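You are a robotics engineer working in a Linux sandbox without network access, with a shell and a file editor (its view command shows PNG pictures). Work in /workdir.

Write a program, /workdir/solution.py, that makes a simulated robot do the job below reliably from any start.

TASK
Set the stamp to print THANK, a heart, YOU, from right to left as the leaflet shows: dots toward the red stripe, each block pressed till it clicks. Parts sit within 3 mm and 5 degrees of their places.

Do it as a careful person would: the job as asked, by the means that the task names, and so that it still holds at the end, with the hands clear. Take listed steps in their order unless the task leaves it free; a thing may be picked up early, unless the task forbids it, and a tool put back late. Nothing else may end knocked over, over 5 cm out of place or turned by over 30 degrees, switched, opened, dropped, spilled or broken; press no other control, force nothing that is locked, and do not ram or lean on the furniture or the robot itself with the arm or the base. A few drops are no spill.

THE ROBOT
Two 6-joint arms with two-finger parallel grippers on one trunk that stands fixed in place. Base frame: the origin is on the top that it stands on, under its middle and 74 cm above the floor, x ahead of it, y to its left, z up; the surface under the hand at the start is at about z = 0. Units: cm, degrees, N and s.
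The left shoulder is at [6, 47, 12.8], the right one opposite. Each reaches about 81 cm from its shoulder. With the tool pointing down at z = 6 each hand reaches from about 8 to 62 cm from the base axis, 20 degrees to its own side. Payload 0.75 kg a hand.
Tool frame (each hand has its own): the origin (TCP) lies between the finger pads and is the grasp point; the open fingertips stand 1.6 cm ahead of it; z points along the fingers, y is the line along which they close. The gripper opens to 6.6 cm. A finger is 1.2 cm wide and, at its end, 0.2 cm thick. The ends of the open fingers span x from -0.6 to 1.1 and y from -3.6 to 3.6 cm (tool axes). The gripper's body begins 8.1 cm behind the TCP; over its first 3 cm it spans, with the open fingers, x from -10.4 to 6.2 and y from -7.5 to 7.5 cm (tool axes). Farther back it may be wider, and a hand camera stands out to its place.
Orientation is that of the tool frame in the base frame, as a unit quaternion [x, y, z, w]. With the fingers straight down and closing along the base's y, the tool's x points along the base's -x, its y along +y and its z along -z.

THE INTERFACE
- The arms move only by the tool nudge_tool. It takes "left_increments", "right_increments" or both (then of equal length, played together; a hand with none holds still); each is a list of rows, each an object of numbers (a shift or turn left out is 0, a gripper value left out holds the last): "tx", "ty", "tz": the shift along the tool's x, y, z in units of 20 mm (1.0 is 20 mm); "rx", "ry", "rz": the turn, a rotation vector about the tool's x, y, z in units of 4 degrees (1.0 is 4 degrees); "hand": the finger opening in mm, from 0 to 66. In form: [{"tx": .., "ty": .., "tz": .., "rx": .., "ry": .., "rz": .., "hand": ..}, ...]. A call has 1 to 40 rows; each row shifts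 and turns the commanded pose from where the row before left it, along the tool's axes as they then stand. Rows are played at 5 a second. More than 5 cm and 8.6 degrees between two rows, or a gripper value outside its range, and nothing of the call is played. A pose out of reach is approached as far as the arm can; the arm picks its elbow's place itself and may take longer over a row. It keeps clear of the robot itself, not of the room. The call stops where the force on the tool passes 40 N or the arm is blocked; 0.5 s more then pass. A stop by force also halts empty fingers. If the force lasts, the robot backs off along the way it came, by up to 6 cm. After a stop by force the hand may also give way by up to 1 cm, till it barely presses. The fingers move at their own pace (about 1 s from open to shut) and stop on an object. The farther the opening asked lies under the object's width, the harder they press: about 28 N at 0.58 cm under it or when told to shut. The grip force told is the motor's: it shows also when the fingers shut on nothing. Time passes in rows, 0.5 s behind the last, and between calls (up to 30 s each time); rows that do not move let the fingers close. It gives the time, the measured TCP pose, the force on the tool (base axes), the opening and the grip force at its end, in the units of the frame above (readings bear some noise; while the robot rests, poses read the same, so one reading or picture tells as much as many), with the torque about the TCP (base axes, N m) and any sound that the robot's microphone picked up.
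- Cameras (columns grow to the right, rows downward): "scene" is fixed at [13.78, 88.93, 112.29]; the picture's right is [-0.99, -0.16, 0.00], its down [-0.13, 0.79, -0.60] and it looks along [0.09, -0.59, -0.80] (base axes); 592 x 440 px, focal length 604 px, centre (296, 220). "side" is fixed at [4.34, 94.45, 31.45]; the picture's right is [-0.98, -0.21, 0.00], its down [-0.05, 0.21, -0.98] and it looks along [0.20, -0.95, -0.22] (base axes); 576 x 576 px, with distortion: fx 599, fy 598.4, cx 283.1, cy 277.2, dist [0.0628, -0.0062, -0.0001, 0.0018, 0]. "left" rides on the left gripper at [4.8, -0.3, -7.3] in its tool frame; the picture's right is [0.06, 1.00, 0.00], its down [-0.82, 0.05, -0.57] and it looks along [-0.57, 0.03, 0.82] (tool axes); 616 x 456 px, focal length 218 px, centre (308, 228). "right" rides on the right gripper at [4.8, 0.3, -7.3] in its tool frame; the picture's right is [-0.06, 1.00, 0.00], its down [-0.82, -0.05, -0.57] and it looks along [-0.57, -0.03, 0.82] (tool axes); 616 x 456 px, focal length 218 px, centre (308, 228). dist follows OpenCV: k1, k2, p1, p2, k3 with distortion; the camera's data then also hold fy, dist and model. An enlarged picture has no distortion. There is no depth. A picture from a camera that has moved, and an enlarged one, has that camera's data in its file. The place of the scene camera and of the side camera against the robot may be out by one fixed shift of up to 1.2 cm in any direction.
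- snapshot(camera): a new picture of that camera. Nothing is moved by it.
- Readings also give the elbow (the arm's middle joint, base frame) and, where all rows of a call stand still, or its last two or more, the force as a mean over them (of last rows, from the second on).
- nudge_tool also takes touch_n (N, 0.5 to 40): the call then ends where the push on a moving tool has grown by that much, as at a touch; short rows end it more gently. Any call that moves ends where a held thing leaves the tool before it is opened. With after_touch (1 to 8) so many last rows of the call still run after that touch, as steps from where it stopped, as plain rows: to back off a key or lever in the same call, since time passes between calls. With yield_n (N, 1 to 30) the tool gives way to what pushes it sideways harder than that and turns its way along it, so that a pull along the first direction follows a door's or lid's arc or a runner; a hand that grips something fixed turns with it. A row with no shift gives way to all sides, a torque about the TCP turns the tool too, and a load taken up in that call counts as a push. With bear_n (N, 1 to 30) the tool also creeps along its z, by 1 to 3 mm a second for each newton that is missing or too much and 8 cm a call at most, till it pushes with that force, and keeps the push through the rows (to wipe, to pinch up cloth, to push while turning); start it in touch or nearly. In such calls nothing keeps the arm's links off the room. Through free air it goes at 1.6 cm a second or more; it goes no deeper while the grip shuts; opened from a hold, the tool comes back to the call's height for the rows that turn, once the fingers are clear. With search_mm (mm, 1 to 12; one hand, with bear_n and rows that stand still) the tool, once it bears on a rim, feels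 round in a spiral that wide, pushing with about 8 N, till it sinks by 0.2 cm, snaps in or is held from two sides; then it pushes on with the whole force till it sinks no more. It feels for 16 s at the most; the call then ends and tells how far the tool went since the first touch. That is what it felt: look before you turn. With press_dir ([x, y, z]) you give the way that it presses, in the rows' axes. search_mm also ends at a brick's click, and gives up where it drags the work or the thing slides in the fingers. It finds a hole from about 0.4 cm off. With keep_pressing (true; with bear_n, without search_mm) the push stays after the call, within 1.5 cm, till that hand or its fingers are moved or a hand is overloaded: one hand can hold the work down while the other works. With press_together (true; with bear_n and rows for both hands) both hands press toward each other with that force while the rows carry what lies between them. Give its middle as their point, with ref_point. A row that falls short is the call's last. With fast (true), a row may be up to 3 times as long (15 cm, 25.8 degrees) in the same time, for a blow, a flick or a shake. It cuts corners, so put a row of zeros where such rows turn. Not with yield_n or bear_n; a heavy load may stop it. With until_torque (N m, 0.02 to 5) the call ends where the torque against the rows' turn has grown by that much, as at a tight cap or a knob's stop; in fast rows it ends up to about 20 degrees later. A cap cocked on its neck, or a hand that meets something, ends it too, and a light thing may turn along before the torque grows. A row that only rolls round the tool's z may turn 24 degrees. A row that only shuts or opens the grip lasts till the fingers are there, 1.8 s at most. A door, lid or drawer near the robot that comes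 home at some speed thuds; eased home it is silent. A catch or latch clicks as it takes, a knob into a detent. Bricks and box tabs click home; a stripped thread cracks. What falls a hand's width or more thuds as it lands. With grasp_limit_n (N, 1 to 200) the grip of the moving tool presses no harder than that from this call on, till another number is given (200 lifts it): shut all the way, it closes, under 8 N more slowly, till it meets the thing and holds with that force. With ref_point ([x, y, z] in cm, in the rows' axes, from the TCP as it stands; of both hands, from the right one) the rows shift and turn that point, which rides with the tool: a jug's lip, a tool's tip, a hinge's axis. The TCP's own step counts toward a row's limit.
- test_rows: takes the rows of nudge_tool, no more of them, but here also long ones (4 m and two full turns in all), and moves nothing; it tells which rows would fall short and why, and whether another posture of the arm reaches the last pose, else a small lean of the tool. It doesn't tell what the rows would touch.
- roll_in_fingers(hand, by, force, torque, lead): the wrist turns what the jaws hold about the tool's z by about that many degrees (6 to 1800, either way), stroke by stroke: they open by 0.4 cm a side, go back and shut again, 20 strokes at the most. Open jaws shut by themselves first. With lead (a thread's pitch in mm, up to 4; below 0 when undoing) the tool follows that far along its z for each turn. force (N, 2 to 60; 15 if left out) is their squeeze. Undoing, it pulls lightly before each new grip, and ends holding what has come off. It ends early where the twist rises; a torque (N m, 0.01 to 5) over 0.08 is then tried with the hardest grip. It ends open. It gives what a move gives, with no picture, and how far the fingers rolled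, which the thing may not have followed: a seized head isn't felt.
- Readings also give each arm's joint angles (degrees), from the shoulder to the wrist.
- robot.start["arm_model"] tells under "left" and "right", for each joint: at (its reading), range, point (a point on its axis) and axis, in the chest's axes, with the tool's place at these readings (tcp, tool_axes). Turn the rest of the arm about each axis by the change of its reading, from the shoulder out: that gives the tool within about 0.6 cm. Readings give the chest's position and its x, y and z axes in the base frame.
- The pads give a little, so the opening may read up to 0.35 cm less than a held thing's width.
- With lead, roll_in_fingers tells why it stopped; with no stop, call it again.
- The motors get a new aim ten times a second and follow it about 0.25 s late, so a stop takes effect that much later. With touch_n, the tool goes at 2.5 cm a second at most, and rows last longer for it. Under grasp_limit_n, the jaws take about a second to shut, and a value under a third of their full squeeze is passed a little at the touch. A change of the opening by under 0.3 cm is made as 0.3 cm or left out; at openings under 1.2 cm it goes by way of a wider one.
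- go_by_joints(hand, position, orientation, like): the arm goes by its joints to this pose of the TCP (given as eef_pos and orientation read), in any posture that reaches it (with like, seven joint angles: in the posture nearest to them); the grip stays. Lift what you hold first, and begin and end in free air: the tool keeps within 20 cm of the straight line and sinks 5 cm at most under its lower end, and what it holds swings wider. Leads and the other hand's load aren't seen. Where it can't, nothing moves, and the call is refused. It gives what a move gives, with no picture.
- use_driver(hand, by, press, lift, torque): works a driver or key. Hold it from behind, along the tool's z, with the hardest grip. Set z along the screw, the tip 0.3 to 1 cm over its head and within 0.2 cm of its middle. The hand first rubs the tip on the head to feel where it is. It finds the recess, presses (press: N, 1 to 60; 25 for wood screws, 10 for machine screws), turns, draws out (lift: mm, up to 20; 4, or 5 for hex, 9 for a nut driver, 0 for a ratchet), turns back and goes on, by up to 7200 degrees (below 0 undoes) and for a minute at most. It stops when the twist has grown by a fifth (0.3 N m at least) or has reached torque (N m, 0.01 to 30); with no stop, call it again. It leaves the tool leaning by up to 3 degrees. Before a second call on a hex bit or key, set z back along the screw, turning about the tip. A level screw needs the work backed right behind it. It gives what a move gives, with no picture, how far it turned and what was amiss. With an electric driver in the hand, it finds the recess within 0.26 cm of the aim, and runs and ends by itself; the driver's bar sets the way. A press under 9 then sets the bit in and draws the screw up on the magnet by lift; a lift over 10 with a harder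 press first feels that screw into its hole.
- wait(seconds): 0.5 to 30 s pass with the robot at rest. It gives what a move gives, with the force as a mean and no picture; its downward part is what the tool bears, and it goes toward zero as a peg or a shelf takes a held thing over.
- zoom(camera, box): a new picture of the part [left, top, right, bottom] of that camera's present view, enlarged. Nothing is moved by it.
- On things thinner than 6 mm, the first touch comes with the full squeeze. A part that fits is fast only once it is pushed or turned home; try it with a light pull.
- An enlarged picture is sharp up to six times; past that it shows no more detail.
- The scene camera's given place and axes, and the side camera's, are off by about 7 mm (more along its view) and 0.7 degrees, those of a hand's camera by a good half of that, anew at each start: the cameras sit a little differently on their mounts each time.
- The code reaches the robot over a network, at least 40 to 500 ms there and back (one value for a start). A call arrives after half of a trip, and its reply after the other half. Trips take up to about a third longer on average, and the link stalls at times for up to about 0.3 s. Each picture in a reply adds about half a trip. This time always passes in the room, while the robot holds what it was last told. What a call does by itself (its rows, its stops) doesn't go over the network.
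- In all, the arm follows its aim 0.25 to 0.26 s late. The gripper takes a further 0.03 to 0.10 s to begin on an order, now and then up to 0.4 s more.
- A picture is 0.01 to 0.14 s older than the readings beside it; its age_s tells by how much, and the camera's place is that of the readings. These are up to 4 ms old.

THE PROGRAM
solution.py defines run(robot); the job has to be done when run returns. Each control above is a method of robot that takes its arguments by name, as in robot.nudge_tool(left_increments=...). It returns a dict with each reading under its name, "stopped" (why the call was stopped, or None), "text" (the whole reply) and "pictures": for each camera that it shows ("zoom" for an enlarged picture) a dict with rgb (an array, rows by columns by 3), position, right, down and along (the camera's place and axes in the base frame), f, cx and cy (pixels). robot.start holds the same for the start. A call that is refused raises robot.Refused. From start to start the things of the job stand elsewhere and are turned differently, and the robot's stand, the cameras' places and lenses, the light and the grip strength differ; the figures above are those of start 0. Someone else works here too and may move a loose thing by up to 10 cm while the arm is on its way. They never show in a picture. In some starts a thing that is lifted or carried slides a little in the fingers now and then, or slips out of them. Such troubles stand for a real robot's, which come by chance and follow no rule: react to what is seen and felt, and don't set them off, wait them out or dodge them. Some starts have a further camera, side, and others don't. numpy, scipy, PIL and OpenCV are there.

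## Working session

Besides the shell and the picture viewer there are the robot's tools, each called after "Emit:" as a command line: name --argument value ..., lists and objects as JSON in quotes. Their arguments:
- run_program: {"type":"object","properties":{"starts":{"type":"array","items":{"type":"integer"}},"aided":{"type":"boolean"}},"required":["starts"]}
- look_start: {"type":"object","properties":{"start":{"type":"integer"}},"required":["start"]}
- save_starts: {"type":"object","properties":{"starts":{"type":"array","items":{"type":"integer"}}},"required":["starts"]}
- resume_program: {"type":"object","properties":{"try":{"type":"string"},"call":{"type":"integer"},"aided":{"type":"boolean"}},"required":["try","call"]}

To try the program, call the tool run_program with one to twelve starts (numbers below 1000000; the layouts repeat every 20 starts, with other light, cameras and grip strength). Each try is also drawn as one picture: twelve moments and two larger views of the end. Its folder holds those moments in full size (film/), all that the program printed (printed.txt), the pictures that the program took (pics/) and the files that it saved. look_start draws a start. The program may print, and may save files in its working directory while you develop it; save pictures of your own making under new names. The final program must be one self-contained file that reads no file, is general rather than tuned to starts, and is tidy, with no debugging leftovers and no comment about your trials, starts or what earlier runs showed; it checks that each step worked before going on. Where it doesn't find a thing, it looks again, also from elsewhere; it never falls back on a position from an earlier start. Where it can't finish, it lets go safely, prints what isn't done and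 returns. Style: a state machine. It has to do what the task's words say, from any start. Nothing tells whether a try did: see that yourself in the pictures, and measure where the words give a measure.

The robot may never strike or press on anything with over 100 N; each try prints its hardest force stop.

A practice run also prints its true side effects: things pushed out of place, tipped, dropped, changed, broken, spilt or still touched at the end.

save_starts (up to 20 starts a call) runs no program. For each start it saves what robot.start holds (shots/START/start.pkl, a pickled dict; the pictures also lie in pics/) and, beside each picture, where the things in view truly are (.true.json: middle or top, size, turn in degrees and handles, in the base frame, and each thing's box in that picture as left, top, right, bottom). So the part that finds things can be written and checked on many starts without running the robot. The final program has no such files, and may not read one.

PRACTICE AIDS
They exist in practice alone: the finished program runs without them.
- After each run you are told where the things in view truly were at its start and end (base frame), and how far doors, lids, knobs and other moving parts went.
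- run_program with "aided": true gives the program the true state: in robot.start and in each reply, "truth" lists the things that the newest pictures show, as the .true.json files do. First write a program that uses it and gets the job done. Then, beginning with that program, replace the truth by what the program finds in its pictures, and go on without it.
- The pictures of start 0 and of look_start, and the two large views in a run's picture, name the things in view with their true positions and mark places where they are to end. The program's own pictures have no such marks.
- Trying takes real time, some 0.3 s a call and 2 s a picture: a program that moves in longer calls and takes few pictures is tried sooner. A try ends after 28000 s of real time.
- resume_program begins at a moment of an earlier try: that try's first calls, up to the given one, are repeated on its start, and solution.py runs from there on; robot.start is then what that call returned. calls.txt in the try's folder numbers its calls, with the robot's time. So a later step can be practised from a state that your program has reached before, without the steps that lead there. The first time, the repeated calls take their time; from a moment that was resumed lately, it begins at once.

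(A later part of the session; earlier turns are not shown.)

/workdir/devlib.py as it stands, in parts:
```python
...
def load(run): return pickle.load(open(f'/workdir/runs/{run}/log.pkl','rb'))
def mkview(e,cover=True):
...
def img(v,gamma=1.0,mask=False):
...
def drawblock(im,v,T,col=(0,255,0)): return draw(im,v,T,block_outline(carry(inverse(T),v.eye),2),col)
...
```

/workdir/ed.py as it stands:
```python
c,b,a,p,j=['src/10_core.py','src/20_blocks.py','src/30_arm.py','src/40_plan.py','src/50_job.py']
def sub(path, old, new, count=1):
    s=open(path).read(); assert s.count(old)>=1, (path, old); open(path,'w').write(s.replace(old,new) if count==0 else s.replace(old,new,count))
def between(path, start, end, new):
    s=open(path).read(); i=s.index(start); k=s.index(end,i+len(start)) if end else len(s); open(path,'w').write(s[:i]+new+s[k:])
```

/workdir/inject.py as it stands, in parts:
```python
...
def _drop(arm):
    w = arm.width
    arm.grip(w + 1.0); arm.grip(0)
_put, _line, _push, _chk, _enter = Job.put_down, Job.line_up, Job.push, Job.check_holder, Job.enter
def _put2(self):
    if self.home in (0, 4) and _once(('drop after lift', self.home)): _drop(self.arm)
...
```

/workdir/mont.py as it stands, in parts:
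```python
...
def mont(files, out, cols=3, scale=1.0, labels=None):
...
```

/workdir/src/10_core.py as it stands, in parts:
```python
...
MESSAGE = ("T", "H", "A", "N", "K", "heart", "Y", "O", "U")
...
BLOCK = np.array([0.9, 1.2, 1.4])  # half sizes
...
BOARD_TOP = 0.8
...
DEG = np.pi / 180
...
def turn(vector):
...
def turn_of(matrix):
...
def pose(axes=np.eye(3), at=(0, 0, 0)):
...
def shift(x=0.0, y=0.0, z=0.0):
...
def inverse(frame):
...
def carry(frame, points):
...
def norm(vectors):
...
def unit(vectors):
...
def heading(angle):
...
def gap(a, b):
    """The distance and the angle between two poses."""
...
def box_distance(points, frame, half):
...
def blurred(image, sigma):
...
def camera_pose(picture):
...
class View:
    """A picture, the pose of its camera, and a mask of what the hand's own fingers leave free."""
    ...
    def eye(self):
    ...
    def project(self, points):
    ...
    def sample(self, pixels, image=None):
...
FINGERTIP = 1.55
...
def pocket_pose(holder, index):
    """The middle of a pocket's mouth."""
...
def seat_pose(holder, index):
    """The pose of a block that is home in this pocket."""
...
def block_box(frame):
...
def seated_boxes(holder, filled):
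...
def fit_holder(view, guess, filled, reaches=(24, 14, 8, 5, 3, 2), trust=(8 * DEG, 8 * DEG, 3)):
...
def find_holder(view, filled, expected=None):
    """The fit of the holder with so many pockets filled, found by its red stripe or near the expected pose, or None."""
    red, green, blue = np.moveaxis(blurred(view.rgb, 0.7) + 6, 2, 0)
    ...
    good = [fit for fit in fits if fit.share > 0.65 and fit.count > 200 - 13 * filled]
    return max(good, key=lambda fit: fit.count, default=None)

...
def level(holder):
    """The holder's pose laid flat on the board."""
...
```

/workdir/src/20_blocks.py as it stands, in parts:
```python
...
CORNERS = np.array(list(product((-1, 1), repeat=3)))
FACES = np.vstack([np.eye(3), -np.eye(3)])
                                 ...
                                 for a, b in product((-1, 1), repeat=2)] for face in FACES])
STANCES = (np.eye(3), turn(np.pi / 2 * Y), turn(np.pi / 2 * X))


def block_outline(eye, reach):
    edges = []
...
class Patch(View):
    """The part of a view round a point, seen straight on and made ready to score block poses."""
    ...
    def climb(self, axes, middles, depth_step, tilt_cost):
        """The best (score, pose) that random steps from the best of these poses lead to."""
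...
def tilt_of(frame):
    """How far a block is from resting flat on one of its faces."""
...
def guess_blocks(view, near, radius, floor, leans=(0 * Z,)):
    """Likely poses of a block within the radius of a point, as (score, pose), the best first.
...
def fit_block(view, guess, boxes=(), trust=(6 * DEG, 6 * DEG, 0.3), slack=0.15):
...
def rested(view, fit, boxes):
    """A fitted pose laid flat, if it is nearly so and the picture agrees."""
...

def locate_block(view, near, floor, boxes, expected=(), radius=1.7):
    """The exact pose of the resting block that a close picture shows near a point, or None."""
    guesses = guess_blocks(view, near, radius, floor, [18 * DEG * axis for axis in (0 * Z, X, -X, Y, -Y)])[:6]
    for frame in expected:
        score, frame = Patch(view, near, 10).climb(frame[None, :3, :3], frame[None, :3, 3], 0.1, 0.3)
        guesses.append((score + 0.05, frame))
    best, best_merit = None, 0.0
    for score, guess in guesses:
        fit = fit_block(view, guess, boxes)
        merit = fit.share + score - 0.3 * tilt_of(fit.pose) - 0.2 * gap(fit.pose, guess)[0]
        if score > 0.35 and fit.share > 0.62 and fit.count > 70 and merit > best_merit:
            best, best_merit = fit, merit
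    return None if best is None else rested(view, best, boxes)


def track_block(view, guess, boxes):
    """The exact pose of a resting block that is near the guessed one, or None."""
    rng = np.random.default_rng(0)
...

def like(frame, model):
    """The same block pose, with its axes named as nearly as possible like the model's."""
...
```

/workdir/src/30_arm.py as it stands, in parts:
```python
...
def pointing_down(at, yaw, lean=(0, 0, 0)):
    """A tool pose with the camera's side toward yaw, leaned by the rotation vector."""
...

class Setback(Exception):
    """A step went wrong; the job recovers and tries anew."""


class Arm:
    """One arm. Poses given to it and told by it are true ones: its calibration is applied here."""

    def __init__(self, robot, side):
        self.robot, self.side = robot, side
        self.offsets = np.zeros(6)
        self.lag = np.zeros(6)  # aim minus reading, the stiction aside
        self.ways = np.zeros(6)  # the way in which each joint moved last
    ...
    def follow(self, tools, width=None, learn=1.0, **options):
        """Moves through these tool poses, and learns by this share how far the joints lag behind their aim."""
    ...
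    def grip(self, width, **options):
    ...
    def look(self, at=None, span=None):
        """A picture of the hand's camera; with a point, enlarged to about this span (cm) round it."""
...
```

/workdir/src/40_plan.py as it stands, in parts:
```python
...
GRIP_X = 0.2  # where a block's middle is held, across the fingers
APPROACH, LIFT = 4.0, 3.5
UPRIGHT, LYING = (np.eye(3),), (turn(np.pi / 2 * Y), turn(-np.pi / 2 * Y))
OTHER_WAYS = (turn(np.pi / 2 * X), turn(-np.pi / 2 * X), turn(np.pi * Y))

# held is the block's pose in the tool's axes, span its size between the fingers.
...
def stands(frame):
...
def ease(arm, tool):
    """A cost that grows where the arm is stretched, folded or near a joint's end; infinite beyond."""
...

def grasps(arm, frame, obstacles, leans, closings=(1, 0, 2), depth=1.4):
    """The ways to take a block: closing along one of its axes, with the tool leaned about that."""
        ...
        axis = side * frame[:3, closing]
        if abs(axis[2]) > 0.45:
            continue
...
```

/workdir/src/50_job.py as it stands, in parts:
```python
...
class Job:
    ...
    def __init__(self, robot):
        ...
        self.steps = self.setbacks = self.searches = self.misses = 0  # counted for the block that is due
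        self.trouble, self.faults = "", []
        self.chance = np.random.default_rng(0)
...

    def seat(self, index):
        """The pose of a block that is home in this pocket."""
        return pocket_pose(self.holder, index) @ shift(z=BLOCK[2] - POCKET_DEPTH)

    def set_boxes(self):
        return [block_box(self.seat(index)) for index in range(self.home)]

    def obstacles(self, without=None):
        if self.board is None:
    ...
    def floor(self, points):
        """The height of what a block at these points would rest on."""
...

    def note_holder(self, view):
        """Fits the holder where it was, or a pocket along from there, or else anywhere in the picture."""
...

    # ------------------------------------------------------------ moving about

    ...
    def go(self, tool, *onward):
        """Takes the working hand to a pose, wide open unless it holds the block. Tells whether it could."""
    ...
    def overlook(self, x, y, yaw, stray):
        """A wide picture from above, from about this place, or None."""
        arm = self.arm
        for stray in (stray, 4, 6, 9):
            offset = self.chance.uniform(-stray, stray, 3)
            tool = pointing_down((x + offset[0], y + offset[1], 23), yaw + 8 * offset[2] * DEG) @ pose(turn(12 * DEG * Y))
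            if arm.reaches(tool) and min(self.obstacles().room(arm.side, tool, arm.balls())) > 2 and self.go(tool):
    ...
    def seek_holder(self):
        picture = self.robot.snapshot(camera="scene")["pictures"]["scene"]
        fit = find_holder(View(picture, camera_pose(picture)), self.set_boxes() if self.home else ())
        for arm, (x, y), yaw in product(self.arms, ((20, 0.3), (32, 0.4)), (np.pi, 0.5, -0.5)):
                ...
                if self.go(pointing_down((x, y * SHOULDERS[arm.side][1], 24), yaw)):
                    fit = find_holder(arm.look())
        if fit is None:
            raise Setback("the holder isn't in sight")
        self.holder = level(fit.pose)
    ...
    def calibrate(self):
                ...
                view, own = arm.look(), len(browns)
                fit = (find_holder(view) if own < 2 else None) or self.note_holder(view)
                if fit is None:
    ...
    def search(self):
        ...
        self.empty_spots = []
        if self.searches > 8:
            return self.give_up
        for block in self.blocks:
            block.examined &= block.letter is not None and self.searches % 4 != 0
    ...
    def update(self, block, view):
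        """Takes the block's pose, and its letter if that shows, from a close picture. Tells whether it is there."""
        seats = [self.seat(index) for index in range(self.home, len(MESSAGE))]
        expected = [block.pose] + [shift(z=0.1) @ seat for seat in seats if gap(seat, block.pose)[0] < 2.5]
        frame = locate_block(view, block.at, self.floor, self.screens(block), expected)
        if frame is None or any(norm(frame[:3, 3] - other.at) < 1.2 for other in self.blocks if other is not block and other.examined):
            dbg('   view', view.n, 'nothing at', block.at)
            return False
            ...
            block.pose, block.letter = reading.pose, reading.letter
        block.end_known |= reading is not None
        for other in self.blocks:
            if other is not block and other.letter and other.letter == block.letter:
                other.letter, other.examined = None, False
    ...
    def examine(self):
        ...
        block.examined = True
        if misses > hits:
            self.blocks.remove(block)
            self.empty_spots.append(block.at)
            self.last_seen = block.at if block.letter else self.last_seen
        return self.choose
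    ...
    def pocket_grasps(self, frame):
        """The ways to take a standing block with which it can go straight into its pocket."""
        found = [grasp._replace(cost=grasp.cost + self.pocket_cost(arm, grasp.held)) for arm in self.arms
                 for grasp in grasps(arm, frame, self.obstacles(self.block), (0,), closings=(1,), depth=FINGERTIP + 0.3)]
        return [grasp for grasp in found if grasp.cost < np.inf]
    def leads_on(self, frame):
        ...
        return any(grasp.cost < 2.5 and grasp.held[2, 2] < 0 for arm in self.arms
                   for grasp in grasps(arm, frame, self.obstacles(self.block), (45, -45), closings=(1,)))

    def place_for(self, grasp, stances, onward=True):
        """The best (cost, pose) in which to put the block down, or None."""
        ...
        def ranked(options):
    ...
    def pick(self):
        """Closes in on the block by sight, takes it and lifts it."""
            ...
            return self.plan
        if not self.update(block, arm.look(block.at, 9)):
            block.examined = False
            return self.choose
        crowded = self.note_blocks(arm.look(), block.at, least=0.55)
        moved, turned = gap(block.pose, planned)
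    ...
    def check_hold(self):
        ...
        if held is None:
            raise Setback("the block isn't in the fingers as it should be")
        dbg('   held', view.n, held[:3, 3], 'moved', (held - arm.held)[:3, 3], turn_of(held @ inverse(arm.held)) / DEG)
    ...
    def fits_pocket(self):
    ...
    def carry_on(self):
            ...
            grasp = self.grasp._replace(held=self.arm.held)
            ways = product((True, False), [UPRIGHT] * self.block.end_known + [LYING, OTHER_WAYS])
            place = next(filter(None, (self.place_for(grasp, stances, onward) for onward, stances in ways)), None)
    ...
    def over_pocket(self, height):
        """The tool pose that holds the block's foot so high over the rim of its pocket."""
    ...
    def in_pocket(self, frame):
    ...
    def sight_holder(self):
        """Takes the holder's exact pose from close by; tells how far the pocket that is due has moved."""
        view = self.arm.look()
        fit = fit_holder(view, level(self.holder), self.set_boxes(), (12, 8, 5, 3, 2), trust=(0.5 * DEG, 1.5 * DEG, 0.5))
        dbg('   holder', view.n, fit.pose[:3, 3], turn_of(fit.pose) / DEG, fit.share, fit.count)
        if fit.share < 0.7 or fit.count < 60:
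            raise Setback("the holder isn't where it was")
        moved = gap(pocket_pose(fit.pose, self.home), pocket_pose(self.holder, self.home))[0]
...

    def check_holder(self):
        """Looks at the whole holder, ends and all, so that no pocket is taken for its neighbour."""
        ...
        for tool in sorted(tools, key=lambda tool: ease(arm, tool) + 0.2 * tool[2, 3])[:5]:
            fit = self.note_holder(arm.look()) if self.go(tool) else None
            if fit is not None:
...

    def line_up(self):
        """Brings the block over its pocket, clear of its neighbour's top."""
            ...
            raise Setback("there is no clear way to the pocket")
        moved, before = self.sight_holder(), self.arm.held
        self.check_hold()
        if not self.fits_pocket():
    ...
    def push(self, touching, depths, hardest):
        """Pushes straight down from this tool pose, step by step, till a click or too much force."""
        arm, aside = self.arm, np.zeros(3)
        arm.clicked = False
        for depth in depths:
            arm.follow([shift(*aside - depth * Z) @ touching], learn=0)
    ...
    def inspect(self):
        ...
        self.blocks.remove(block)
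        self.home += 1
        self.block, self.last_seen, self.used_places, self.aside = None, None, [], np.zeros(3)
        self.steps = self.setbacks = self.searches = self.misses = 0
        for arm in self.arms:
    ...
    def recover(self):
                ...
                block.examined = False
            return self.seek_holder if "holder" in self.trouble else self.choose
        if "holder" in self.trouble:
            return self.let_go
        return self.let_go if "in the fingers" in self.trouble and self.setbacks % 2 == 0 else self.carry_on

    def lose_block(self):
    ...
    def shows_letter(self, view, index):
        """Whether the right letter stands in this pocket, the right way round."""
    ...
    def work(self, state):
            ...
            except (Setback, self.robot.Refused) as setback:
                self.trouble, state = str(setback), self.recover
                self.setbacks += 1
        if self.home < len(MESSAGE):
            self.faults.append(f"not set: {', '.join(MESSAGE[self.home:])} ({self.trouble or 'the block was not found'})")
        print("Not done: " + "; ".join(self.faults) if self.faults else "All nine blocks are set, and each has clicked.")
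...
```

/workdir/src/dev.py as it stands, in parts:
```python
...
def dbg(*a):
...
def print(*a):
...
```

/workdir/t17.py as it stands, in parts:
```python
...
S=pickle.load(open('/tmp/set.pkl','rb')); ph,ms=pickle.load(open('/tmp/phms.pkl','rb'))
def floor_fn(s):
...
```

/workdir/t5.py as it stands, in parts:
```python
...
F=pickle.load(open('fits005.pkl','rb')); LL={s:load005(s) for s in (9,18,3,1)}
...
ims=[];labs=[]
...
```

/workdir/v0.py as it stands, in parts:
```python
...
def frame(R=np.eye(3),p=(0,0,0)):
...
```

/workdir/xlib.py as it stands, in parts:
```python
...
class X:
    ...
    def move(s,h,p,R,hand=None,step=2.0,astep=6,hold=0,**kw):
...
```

```bash
cd /workdir && python3 - <<'E'
from ed import *
sub(c,'return max(good, key=lambda fit: fit.count, default=None)','return max(good, key=lambda fit: fit.count * fit.share, default=None)')
sub(a,'''class Setback(Exception):
    """A step went wrong; the job recovers and tries anew."""
''','''class Setback(Exception):
    """A step went wrong; the job recovers and tries anew."""


class HolderLost(Setback):
    """The holder isn't where it was."""


class BadHold(Setback):
    """The block doesn't show between the fingers as it should."""
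''')
between(j,'    def seat(self, index):','    def obstacles','''    def seat(self, index):
        return seat_pose(self.holder, index)

    def set_boxes(self):
        return seated_boxes(self.holder, self.home)

''')
between(j,'    def note_holder(self, view):','    # ------------------------------------------------------------ moving about','''    def forget_twins(self, block):
        """Drops other entries that lie too near to be another block."""
        self.blocks = [other for other in self.blocks if other is block or norm(other.at - block.at) > 1.5]

''')
sub(j,'''fit = find_holder(View(picture, camera_pose(picture)), self.set_boxes() if self.home else ())''','''fit = find_holder(View(picture, camera_pose(picture)), self.home)''')
sub(j,'''fit = find_holder(arm.look())''','''fit = find_holder(arm.look(), self.home)''')
sub(j,'''raise Setback("the holder isn't in sight")''','''raise HolderLost("the holder isn't in sight")''')
sub(j,'''fit = (find_holder(view) if own < 2 else None) or self.note_holder(view)''','''fit = find_holder(view, self.home, self.holder)''')
sub(j,'''        seats = [self.seat(index) for index in range(self.home, len(MESSAGE))]
''','''        self.forget_twins(block)
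        seats = [self.seat(index) for index in range(self.home, len(MESSAGE))]
''')
sub(j,'''        if frame is None or any(norm(frame[:3, 3] - other.at) < 1.2 for other in self.blocks if other is not block and other.examined):
''','''        taken = self.set_boxes() + [block_box(other.pose) for other in self.blocks if other is not block and other.letter]
        if frame is None or overlaps(frame, taken):
''')
sub(j,'''        block.end_known |= reading is not None
''','''        block.end_known |= reading is not None
        self.forget_twins(block)
''')
sub(j,'''        if misses > hits:
''','''        if misses > hits or not (hits or block.letter):
''')
sub(j,'''        if not self.update(block, arm.look(block.at, 9)):
            block.examined = False
''','''        if not self.update(block, arm.look(block.at, 9)):
            arm.barred.append(planned @ inverse(held))
            block.examined = False
''')
sub(j,'''raise Setback("the block isn't in the fingers as it should be")''','''raise BadHold("the block isn't in the fingers as it should be")''')
sub(j,'''fit = fit_holder(view, level(self.holder), self.set_boxes(), (12''','''fit = fit_holder(view, level(self.holder), self.home, (12''')
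sub(j,'''        if fit.share < 0.7 or fit.count < 60:
            raise Setback(''','''        if fit.share < 0.7 or fit.count < 60:
            raise HolderLost(''')
between(j,'    def check_holder(self):','    def line_up','''    def view_holder(self):
        """The holder's pose from a look at all of it, ends included, so that no pocket is taken for its neighbour."""
        arm, pocket = self.arm, pocket_pose(self.holder, self.home)
        toward = unit(self.holder[:3, 3] - pocket[:3, 3]) * min(gap(self.holder, pocket)[0], 4)
        tools = [shift(*toward) @ pocket @ pointing_down(height * Z, yaw * DEG)
                 for height, yaw in product((9.8, 12.3), (72, -72, 108, -108))]
        for tool in sorted(tools, key=lambda tool: ease(arm, tool) + 0.2 * tool[2, 3])[:5]:
            fit = find_holder(arm.look(), self.home, self.holder) if self.go(tool) else None
            if fit is not None:
                dbg('   overview', fit.pose[:3, 3], turn_of(fit.pose) / DEG, fit.share, fit.count)
                return fit.pose
        raise HolderLost("the holder isn't where it was")

    def check_holder(self):
        seen = level(self.view_holder())
        distance, angle = gap(seen, level(self.holder))
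        if distance > 0.6 or angle > 2 * DEG:
            self.holder = seen
        return self.line_up if self.fits_pocket() else self.carry_on

''')
sub(j,'''        arm = self.arm
        arm.follow([self.over_pocket(3.2)])
''','''        arm = self.arm
        arm.clicked = False
        arm.follow([self.over_pocket(3.2)])
''')
sub(j,'''        arm, aside = self.arm, np.zeros(3)
        arm.clicked = False
''','''        arm, aside = self.arm, np.zeros(3)
''')
sub(j,'''        arm.grip(0)
        for height in np.arange(3.4''','''        arm.grip(0)
        arm.clicked = False
        for height in np.arange(3.4''')
sub(j,'''            self.sight_holder()
            if not self.shows_letter(arm.look(block.at + Z, 7), self.home):''','''            self.holder = self.view_holder()
            if not self.shows_letter(arm.look(block.at + Z, 7), self.home):''')
sub(j,'''        self.blocks.remove(block)
        self.home += 1
''','''        self.home += 1
        self.blocks = [other for other in self.blocks if other is not block and not overlaps(other.pose, self.set_boxes())]
''')
sub(j,'''            return self.seek_holder if "holder" in self.trouble else self.choose
        if "holder" in self.trouble:
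            return self.let_go
        return self.let_go if "in the fingers" in self.trouble and self.setbacks % 2 == 0 else self.carry_on
''','''            return self.seek_holder if isinstance(self.trouble, HolderLost) else self.choose
        if isinstance(self.trouble, HolderLost) or isinstance(self.trouble, BadHold) and self.setbacks % 2 == 0:
            return self.let_go
        return self.carry_on
''')
sub(j,'''return self.seek_holder if "holder" in self.trouble else self.choose''','''return self.seek_holder if isinstance(self.trouble, HolderLost) else self.choose''')
sub(j,'''fit = self.note_holder(arm.look()) if self.go(tool) else None''','''fit = find_holder(arm.look(), self.home, self.holder) if self.go(tool) else None''')
sub(j,'''self.trouble, state = str(setback), self.recover''','''self.trouble, state = setback, self.recover''')
sub(j,'''self.trouble, self.faults = "", []''','''self.trouble, self.faults = None, []  # the last setback, and what stays amiss''')
sub(j,'''self.block, self.last_seen, self.used_places, self.aside = None, None, [], np.zeros(3)''','''self.block = self.last_seen = self.trouble = None
        self.used_places, self.aside = [], np.zeros(3)''')
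sub(j,'''        if self.searches > 8:
            return self.give_up''','''        if self.searches > 8:
            self.trouble = Setback(f"not all of the blocks were found")
            return self.give_up''')
sub(j,'''f"not all of the blocks were found"''','''"not all of the blocks were found"''')
sub(j,"({self.trouble or 'the block was not found'})","({self.trouble or 'it took too many steps'})")
sub(b,'''def like(frame, model):''','''def overlaps(frame, boxes):
    """Whether a block in this pose would reach well into one of the boxes."""
    core = carry(frame, np.vstack([CORNERS, FACES]) * (BLOCK - 0.5))
    return any(box_distance(core, *box).min() < 0 for box in boxes)


def like(frame, model):''')
E
grep -n "note_holder\|best_holder" src/*.py inject.py
```

```text
(no output)
```

```bash
cd /workdir && python3 - <<'E'
from ed import *
between(b,'def locate_block','def track_block','''def locate_block(view, near, floor, boxes, expected=(), radius=1.7):
    """The exact pose of the resting block that a close picture shows near a point, or None."""
    patch = Patch(view, near, 10)
    likely = [patch.climb(frame[None, :3, :3], frame[None, :3, 3], 0.1, 0.3) for frame in expected]
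    best, best_merit = None, 0.0
    for leans in (SLIGHT_LEANS, STEEP_LEANS):
        for score, guess in guess_blocks(view, near, radius, floor, leans)[:6] + [(score + 0.05, frame) for score, frame in likely]:
            fit = fit_block(view, guess, boxes)
            merit = fit.share + score - 0.3 * tilt_of(fit.pose) - 0.2 * gap(fit.pose, guess)[0]
            if score > 0.35 and fit.share > max(0.58, 1.18 - score) and fit.count > 70 and merit > best_merit:
                best, best_merit = fit, merit
        if best_merit > 1.3:
            break
    return None if best is None else rested(view, best, boxes)


''')
sub(b,'''STANCES = (np.eye(3), turn(np.pi / 2 * Y), turn(np.pi / 2 * X))
''','''STANCES = (np.eye(3), turn(np.pi / 2 * Y), turn(np.pi / 2 * X))
SLIGHT_LEANS = [18 * DEG * axis for axis in (0 * Z, X, -X, Y, -Y)]
STEEP_LEANS = [38 * DEG * heading(way) for way in np.arange(0, 360, 45) * DEG]
''')
E
cat > t22.py <<'E'
from t17 import *
from multiprocessing import Pool
cv2.setNumThreads(1)
def one(i):
    s=S[i]; v=mkview(s['e']); near=s['near']
    boxes=[b for b in s['boxes'] if norm(b[0][:3,3]-s['expected'][:3,3])>1.5]
    f=locate_block(v,near,floor_fn(s),boxes,[s['expected']])
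    if f is not None and overlaps(f,seated_boxes(s['floor'][0],s['home'])): f=None
    return i,f
if __name__=='__main__':
    idx=list(pickle.load(open('/tmp/feat.pkl','rb')))
    with Pool(2) as p: R=dict(p.map(one,idx,8))
    pickle.dump(R,open('/tmp/loc.pkl','wb'))
E
export OMP_NUM_THREADS=1 OPENBLAS_NUM_THREADS=1; time python3 t22.py
cat > t23.py <<'E'
from t17 import *
R=pickle.load(open('/tmp/loc.pkl','rb')); ims=[];lab=[]
for i,f in R.items():
    s=S[i]; dn=norm(s['T']-s['near']).min(); k=None
    if f is None: 
        if dn<1.5 and min([norm(b[0][:3,3]-s['near']) for b in seated_boxes(s['floor'][0],s['home'])]+[9])>1.8: k='miss'
    else:
        d=norm(s['T']-f[:3,3]).min()
        if d>1.45: k='phantom'
        elif s['got'] is None: k='new'
        elif norm(f[:3,3]-s['got'])>.3: k='moved'
        elif tilt_of(f)>25*DEG: k='steep'
    if k:
        v=mkview(s['e']); im=img(v,.8)
        if f is not None: drawblock(im,v,f)
        ims.append(im); lab.append(f"{i} {k} {s['run']}"+('' if f is None else f" {d:.1f} t{tilt_of(f)/DEG:.0f}"))
print(len(ims)); mont(ims[:48],'v/a.jpg',6,.5,lab[:48])
E
python3 t23.py
```

```text
39
real	4m2.322s
user	8m0.549s
sys	0m0.362s
```

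View /workdir/v/a.jpg

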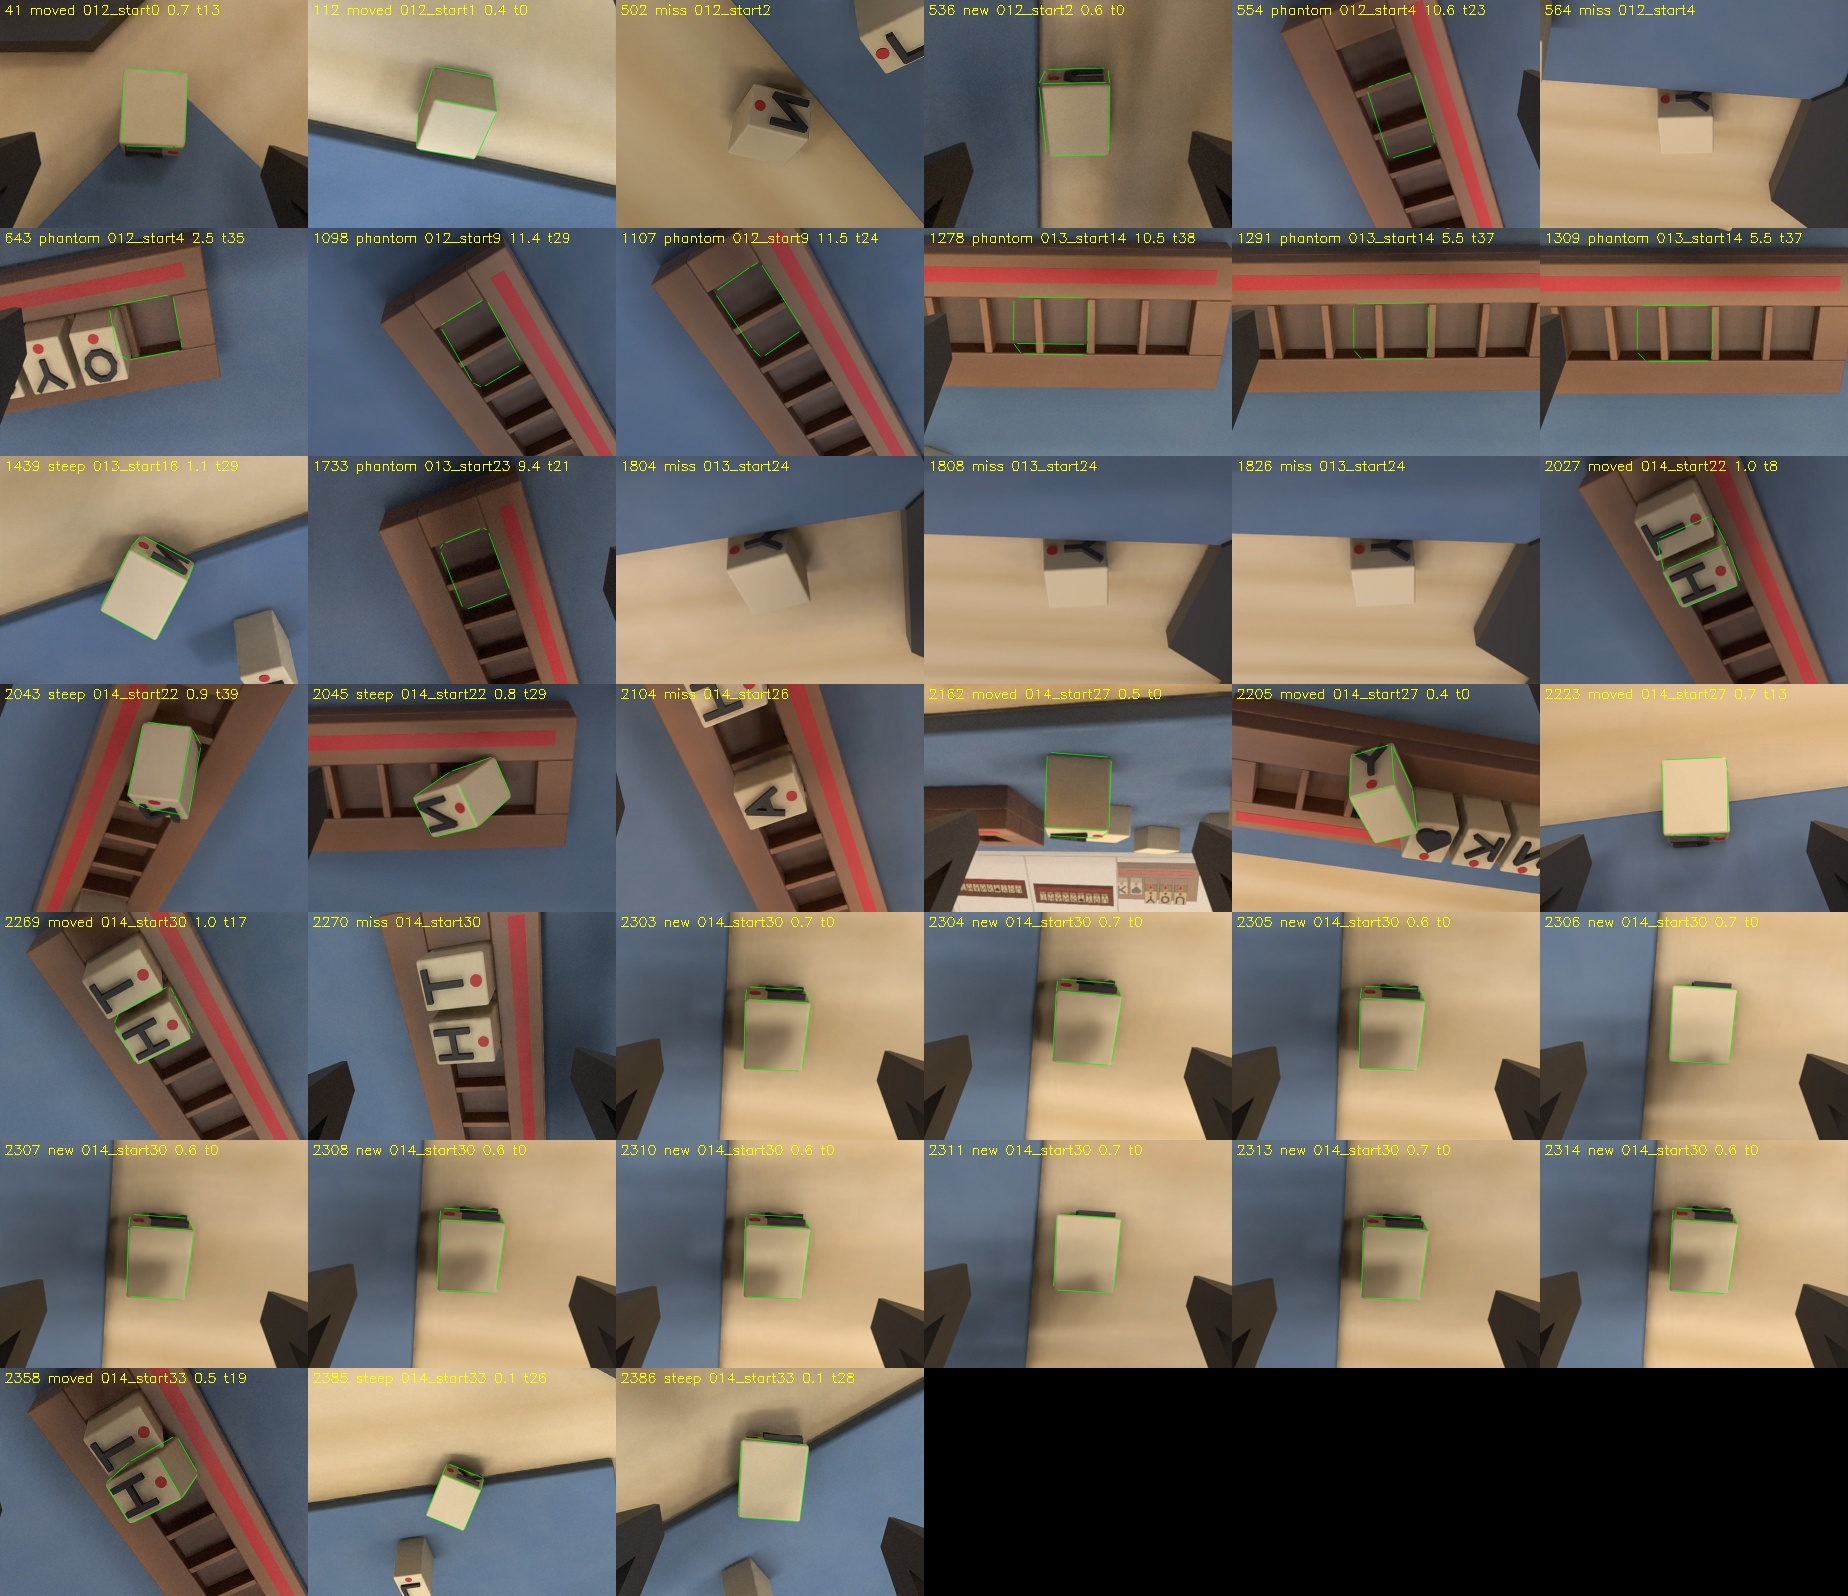

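```bash
cd /workdir && cat > t24.py <<'E'
from t17 import *
R=pickle.load(open('/tmp/loc.pkl','rb')); F=pickle.load(open('/tmp/feat.pkl','rb'))
def feat(v,f):
    pts=carry(f,np.array(list(product(np.linspace(-.7,.7,5),repeat=3)))*BLOCK); px=v.project(pts)
    r,g,b=(v.sample(px,blurred(v.rgb,1))+3).T
    return np.log(np.median(r/g))/np.log(v.brown), np.median(r)/np.percentile(v.rgb[...,0],98), np.median(r/g), v.brown
real=[];fake=[]
for i,f in R.items():
    s=S[i]
    if f is None:
        o=[o for o in F[i] if o[0]>.33 and o[1]>.58 and o[2]>60 and o[7]>2 and abs(carry(inverse(s['floor'][0]),o[8][:3,3])[1])<3]
        if not o: continue
        f=o[0][8]
    v=mkview(s['e'],False); d=norm(s['T']-f[:3,3]).min()
    (real if d<1.45 else fake).append((i,)+feat(v,f))
real=np.array(real);fake=np.array(fake)
print(np.percentile(real[:,1:],[0,1,10,50,90,99,100],axis=0)); print(fake); print(real[np.argsort(-real[:,1])[:10]])
E
python3 t24.py
```

```text
[[0.   0.22 1.   1.31]
 [0.24 0.35 1.08 1.36]
 [0.32 0.48 1.12 1.42]
 [0.39 0.88 1.17 1.48]
 [0.46 1.   1.23 1.58]
 [0.58 1.01 1.29 1.61]
 [0.67 1.04 1.32 1.61]]
[[  63.      0.94    0.38    1.5     1.53]
 [ 357.      0.55    0.54    1.27    1.55]
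 [ 384.      0.63    0.41    1.32    1.55]
 [ 554.      0.75    0.34    1.35    1.49]
 [ 642.      1.11    0.32    1.52    1.46]
 [ 643.      0.79    0.39    1.35    1.46]
 [ 711.      0.8     0.36    1.37    1.48]
 [ 757.      0.82    0.36    1.44    1.56]
 [ 809.      0.81    0.38    1.37    1.48]
 [ 819.      0.49    0.55    1.21    1.48]
 [ 923.      0.86    0.3     1.45    1.54]
 [1098.      0.68    0.36    1.25    1.39]
 [1101.      0.76    0.36    1.29    1.39]
 [1107.      0.7     0.36    1.26    1.39]
 [1278.      0.74    0.54    1.33    1.46]
 [1291.      0.77    0.49    1.34    1.46]
 [1300.      0.8     0.55    1.36    1.46]
 [1309.      0.77    0.5     1.34    1.46]
 [1333.      0.79    0.54    1.35    1.46]
 [1336.      0.79    0.53    1.35    1.46]
 [1347.      0.8     0.55    1.35    1.46]
 [1359.      0.84    0.53    1.37    1.46]
 [1362.      0.83    0.56    1.37    1.46]
 [1365.      0.8     0.53    1.35    1.46]
 [1432.      0.96    0.26    1.44    1.46]
 [1733.      0.84    0.33    1.4     1.49]
 [1734.      0.8     0.37    1.37    1.49]
 [1735.      0.74    0.45    1.34    1.49]
 [1798.      0.74    0.35    1.34    1.48]
 [2062.      0.84    0.32    1.47    1.58]
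 [2065.      0.74    0.58    1.41    1.58]
 [2368.      0.76    0.44    1.3     1.42]
 [2402.      0.79    0.37    1.32    1.42]
 [2430.      0.8     0.38    1.4     1.52]
 [2431.      0.73    0.38    1.36    1.52]]
[[2421.      0.67    0.46    1.29    1.46]
 [2412.      0.63    0.44    1.27    1.46]
 [2419.      0.62    0.36    1.27    1.46]
 [1211.      0.61    0.43    1.31    1.55]
 [2346.      0.6     0.41    1.26    1.46]
 [2350.      0.59    0.43    1.25    1.46]
 [2095.      0.59    0.61    1.32    1.61]
 [ 298.      0.58    0.52    1.29    1.55]
 [ 962.      0.58    0.4     1.28    1.54]
 [ 777.      0.58    0.43    1.29    1.56]]
```

```bash
cd /workdir && python3 - <<'E'
from ed import *
between(b,'def locate_block','def track_block','''def is_pocket(view, frame, floor):
    """Whether what fits like a block on the holder has the colour of the holder's empty pockets."""
    pixels = view.project(carry(frame, BLOCK * list(product(np.linspace(-0.7, 0.7, 5), repeat=3))))
    red, green, _ = (view.sample(pixels, blurred(view.rgb, 1)) + 3).T
    return floor(frame[:3, 3]) > BOARD_TOP and np.median(red / green) > 0.885 * view.brown


def locate_block(view, near, floor, boxes, expected=(), radius=1.7):
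    """The exact pose of the resting block that a close picture shows near a point, or None."""
    patch = Patch(view, near, 10)
    likely = [patch.climb(frame[None, :3, :3], frame[None, :3, 3], 0.1, 0.3) for frame in expected]
    likely = [(score + 0.05, frame) for score, frame in likely]
    best, best_merit = None, 0.0
    for leans in (SLIGHT_LEANS, STEEP_LEANS):
        for score, guess in guess_blocks(view, near, radius, floor, leans)[:6] + likely:
            fit = fit_block(view, guess, boxes)
            merit = fit.share + score - 0.3 * tilt_of(fit.pose) - 0.2 * gap(fit.pose, guess)[0]
            plausible = score > 0.35 and fit.share > max(0.58, 1.16 - score) and fit.count > 70
            if plausible and merit > best_merit and not is_pocket(view, fit.pose, floor):
                best, best_merit = fit, merit
        if best_merit > 1.3:
            break
    return None if best is None else rested(view, best, boxes)


''')
E
sed -n '/def plan(self)/,/def pick/p' src/50_job.py
```

```text
    def plan(self):
        """Finds the next move of the block: into its pocket, else upright, else lying in a better place."""
        frame, obstacles = self.block.pose, self.obstacles(self.block)
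        if self.block.letter and self.in_pocket(frame):
            return self.tamp

        def ranked(options):
            return sorted(options, key=lambda grasp: grasp.cost + self.chance.uniform(0, 0.1 + min(0.3 * self.setbacks + 0.02 * max(self.steps - 40, 0), 1.5)))

        if stands(frame) and tilt_of(frame) < 8 * DEG and self.block.letter:
            for self.grasp in ranked(self.pocket_grasps(frame)):
                self.goal = None
                return self.pick
        level_leans, turning_leans = (0, 15, -15, 30, -30), (45, -45, 38, -38, 52, -52)
        options = [(UPRIGHT, level_leans)] if stands(frame) else [(UPRIGHT, turning_leans)] * self.block.end_known
        for stances, leans in options + [(LYING, level_leans), (LYING, turning_leans)]:
            ways = ranked([grasp for arm in self.arms for grasp in grasps(arm, frame, obstacles, leans)])
            places = ((grasp, self.place_for(grasp, stances)) for grasp in ways)
            moves = list(islice(((grasp, place) for grasp, place in places if place), 3))
            if moves:
                self.grasp, (_, self.goal) = min(moves, key=lambda move: move[0].cost + move[1][0])
                return self.pick
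        for arm in self.arms:
            arm.barred = []
        raise Setback(f"no way to take the {MESSAGE[self.home]} block was found")

    def pick(self):
```

```bash
cd /workdir && python3 - <<'E'
from ed import *
between(j,'    def plan(self):','    def pick(self):','''    def ranked(self, options):
        """Grasps by their cost, shuffled the more the longer the block has given trouble."""
        spread = 0.1 + min(0.3 * self.setbacks + 0.02 * max(self.steps - 40, 0), 1.5)
        return sorted(options, key=lambda grasp: grasp.cost + self.chance.uniform(0, spread))

    def plan(self):
        """Finds the next move of the block: into its pocket, else upright, else lying in a better place."""
        block, frame = self.block, self.block.pose
        due = block.letter == MESSAGE[self.home]
        if due and self.in_pocket(frame):
            return self.tamp
        if due and stands(frame) and tilt_of(frame) < 8 * DEG:
            for self.grasp in self.ranked(self.pocket_grasps(frame)):
                self.goal = None
                return self.pick
        options = [(UPRIGHT, LEVEL_LEANS)] if stands(frame) else [(UPRIGHT, TURNING_LEANS)] * block.end_known
        options += [(LYING, LEVEL_LEANS), (LYING, TURNING_LEANS), (ANY_STANCE, LEVEL_LEANS + TURNING_LEANS)]
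        for depth, (stances, leans) in product(GRIP_DEPTHS, options):
            ways = self.ranked([grasp for arm in self.arms for grasp in grasps(arm, frame, self.obstacles(block), leans, depth)])
            places = ((grasp, self.place_for(grasp, stances, onward=stances is not ANY_STANCE)) for grasp in ways)
            moves = list(islice(((grasp, place) for grasp, place in places if place), 3))
            if moves:
                self.grasp, (_, self.goal) = min(moves, key=lambda move: move[0].cost + move[1][0])
                return self.pick
        for arm in self.arms:
            arm.barred = []
        in_the_way = [other for other in self.blocks if other.letter in MESSAGE and 0 < norm(other.at - block.at) < 5]
        if due and in_the_way:
            self.block = min(in_the_way, key=lambda other: norm(other.at - block.at))
            return self.plan
        raise Setback("no way to take the block was found")

''')
sub(p,'''APPROACH, LIFT = 4.0, 3.5
''','''GRIP_DEPTHS = (1.4, FINGERTIP + 0.3)  # how far ahead of the TCP it is held: firmly, or clear of a pocket's rim
APPROACH, LIFT = 4.0, 3.5
LEVEL_LEANS, TURNING_LEANS = (0, 15, -15, 30, -30), (45, -45, 38, -38, 52, -52)  # degrees
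''')
sub(p,'''OTHER_WAYS = (turn(np.pi / 2 * X), turn(-np.pi / 2 * X), turn(np.pi * Y))
''','''ANY_STANCE = UPRIGHT + LYING + (turn(np.pi / 2 * X), turn(-np.pi / 2 * X), turn(np.pi * Y))
''')
sub(p,'def grasps(arm, frame, obstacles, leans, closings=(1, 0, 2), depth=1.4):','def grasps(arm, frame, obstacles, leans, depth, closings=(1, 0, 2)):')
sub(p,'if abs(axis[2]) > 0.45:','if abs(axis[2]) > 0.6:')
sub(j,'(0,), closings=(1,), depth=FINGERTIP + 0.3)]','(0,), GRIP_DEPTHS[1], closings=(1,))]')
sub(j,'(45, -45), closings=(1,)))','(45, -45), GRIP_DEPTHS[0], closings=(1,)))')
sub(j,'[LYING, OTHER_WAYS])','[LYING, ANY_STANCE])')
E
python3 build.py inject.py
```

```text
1992 lines
```

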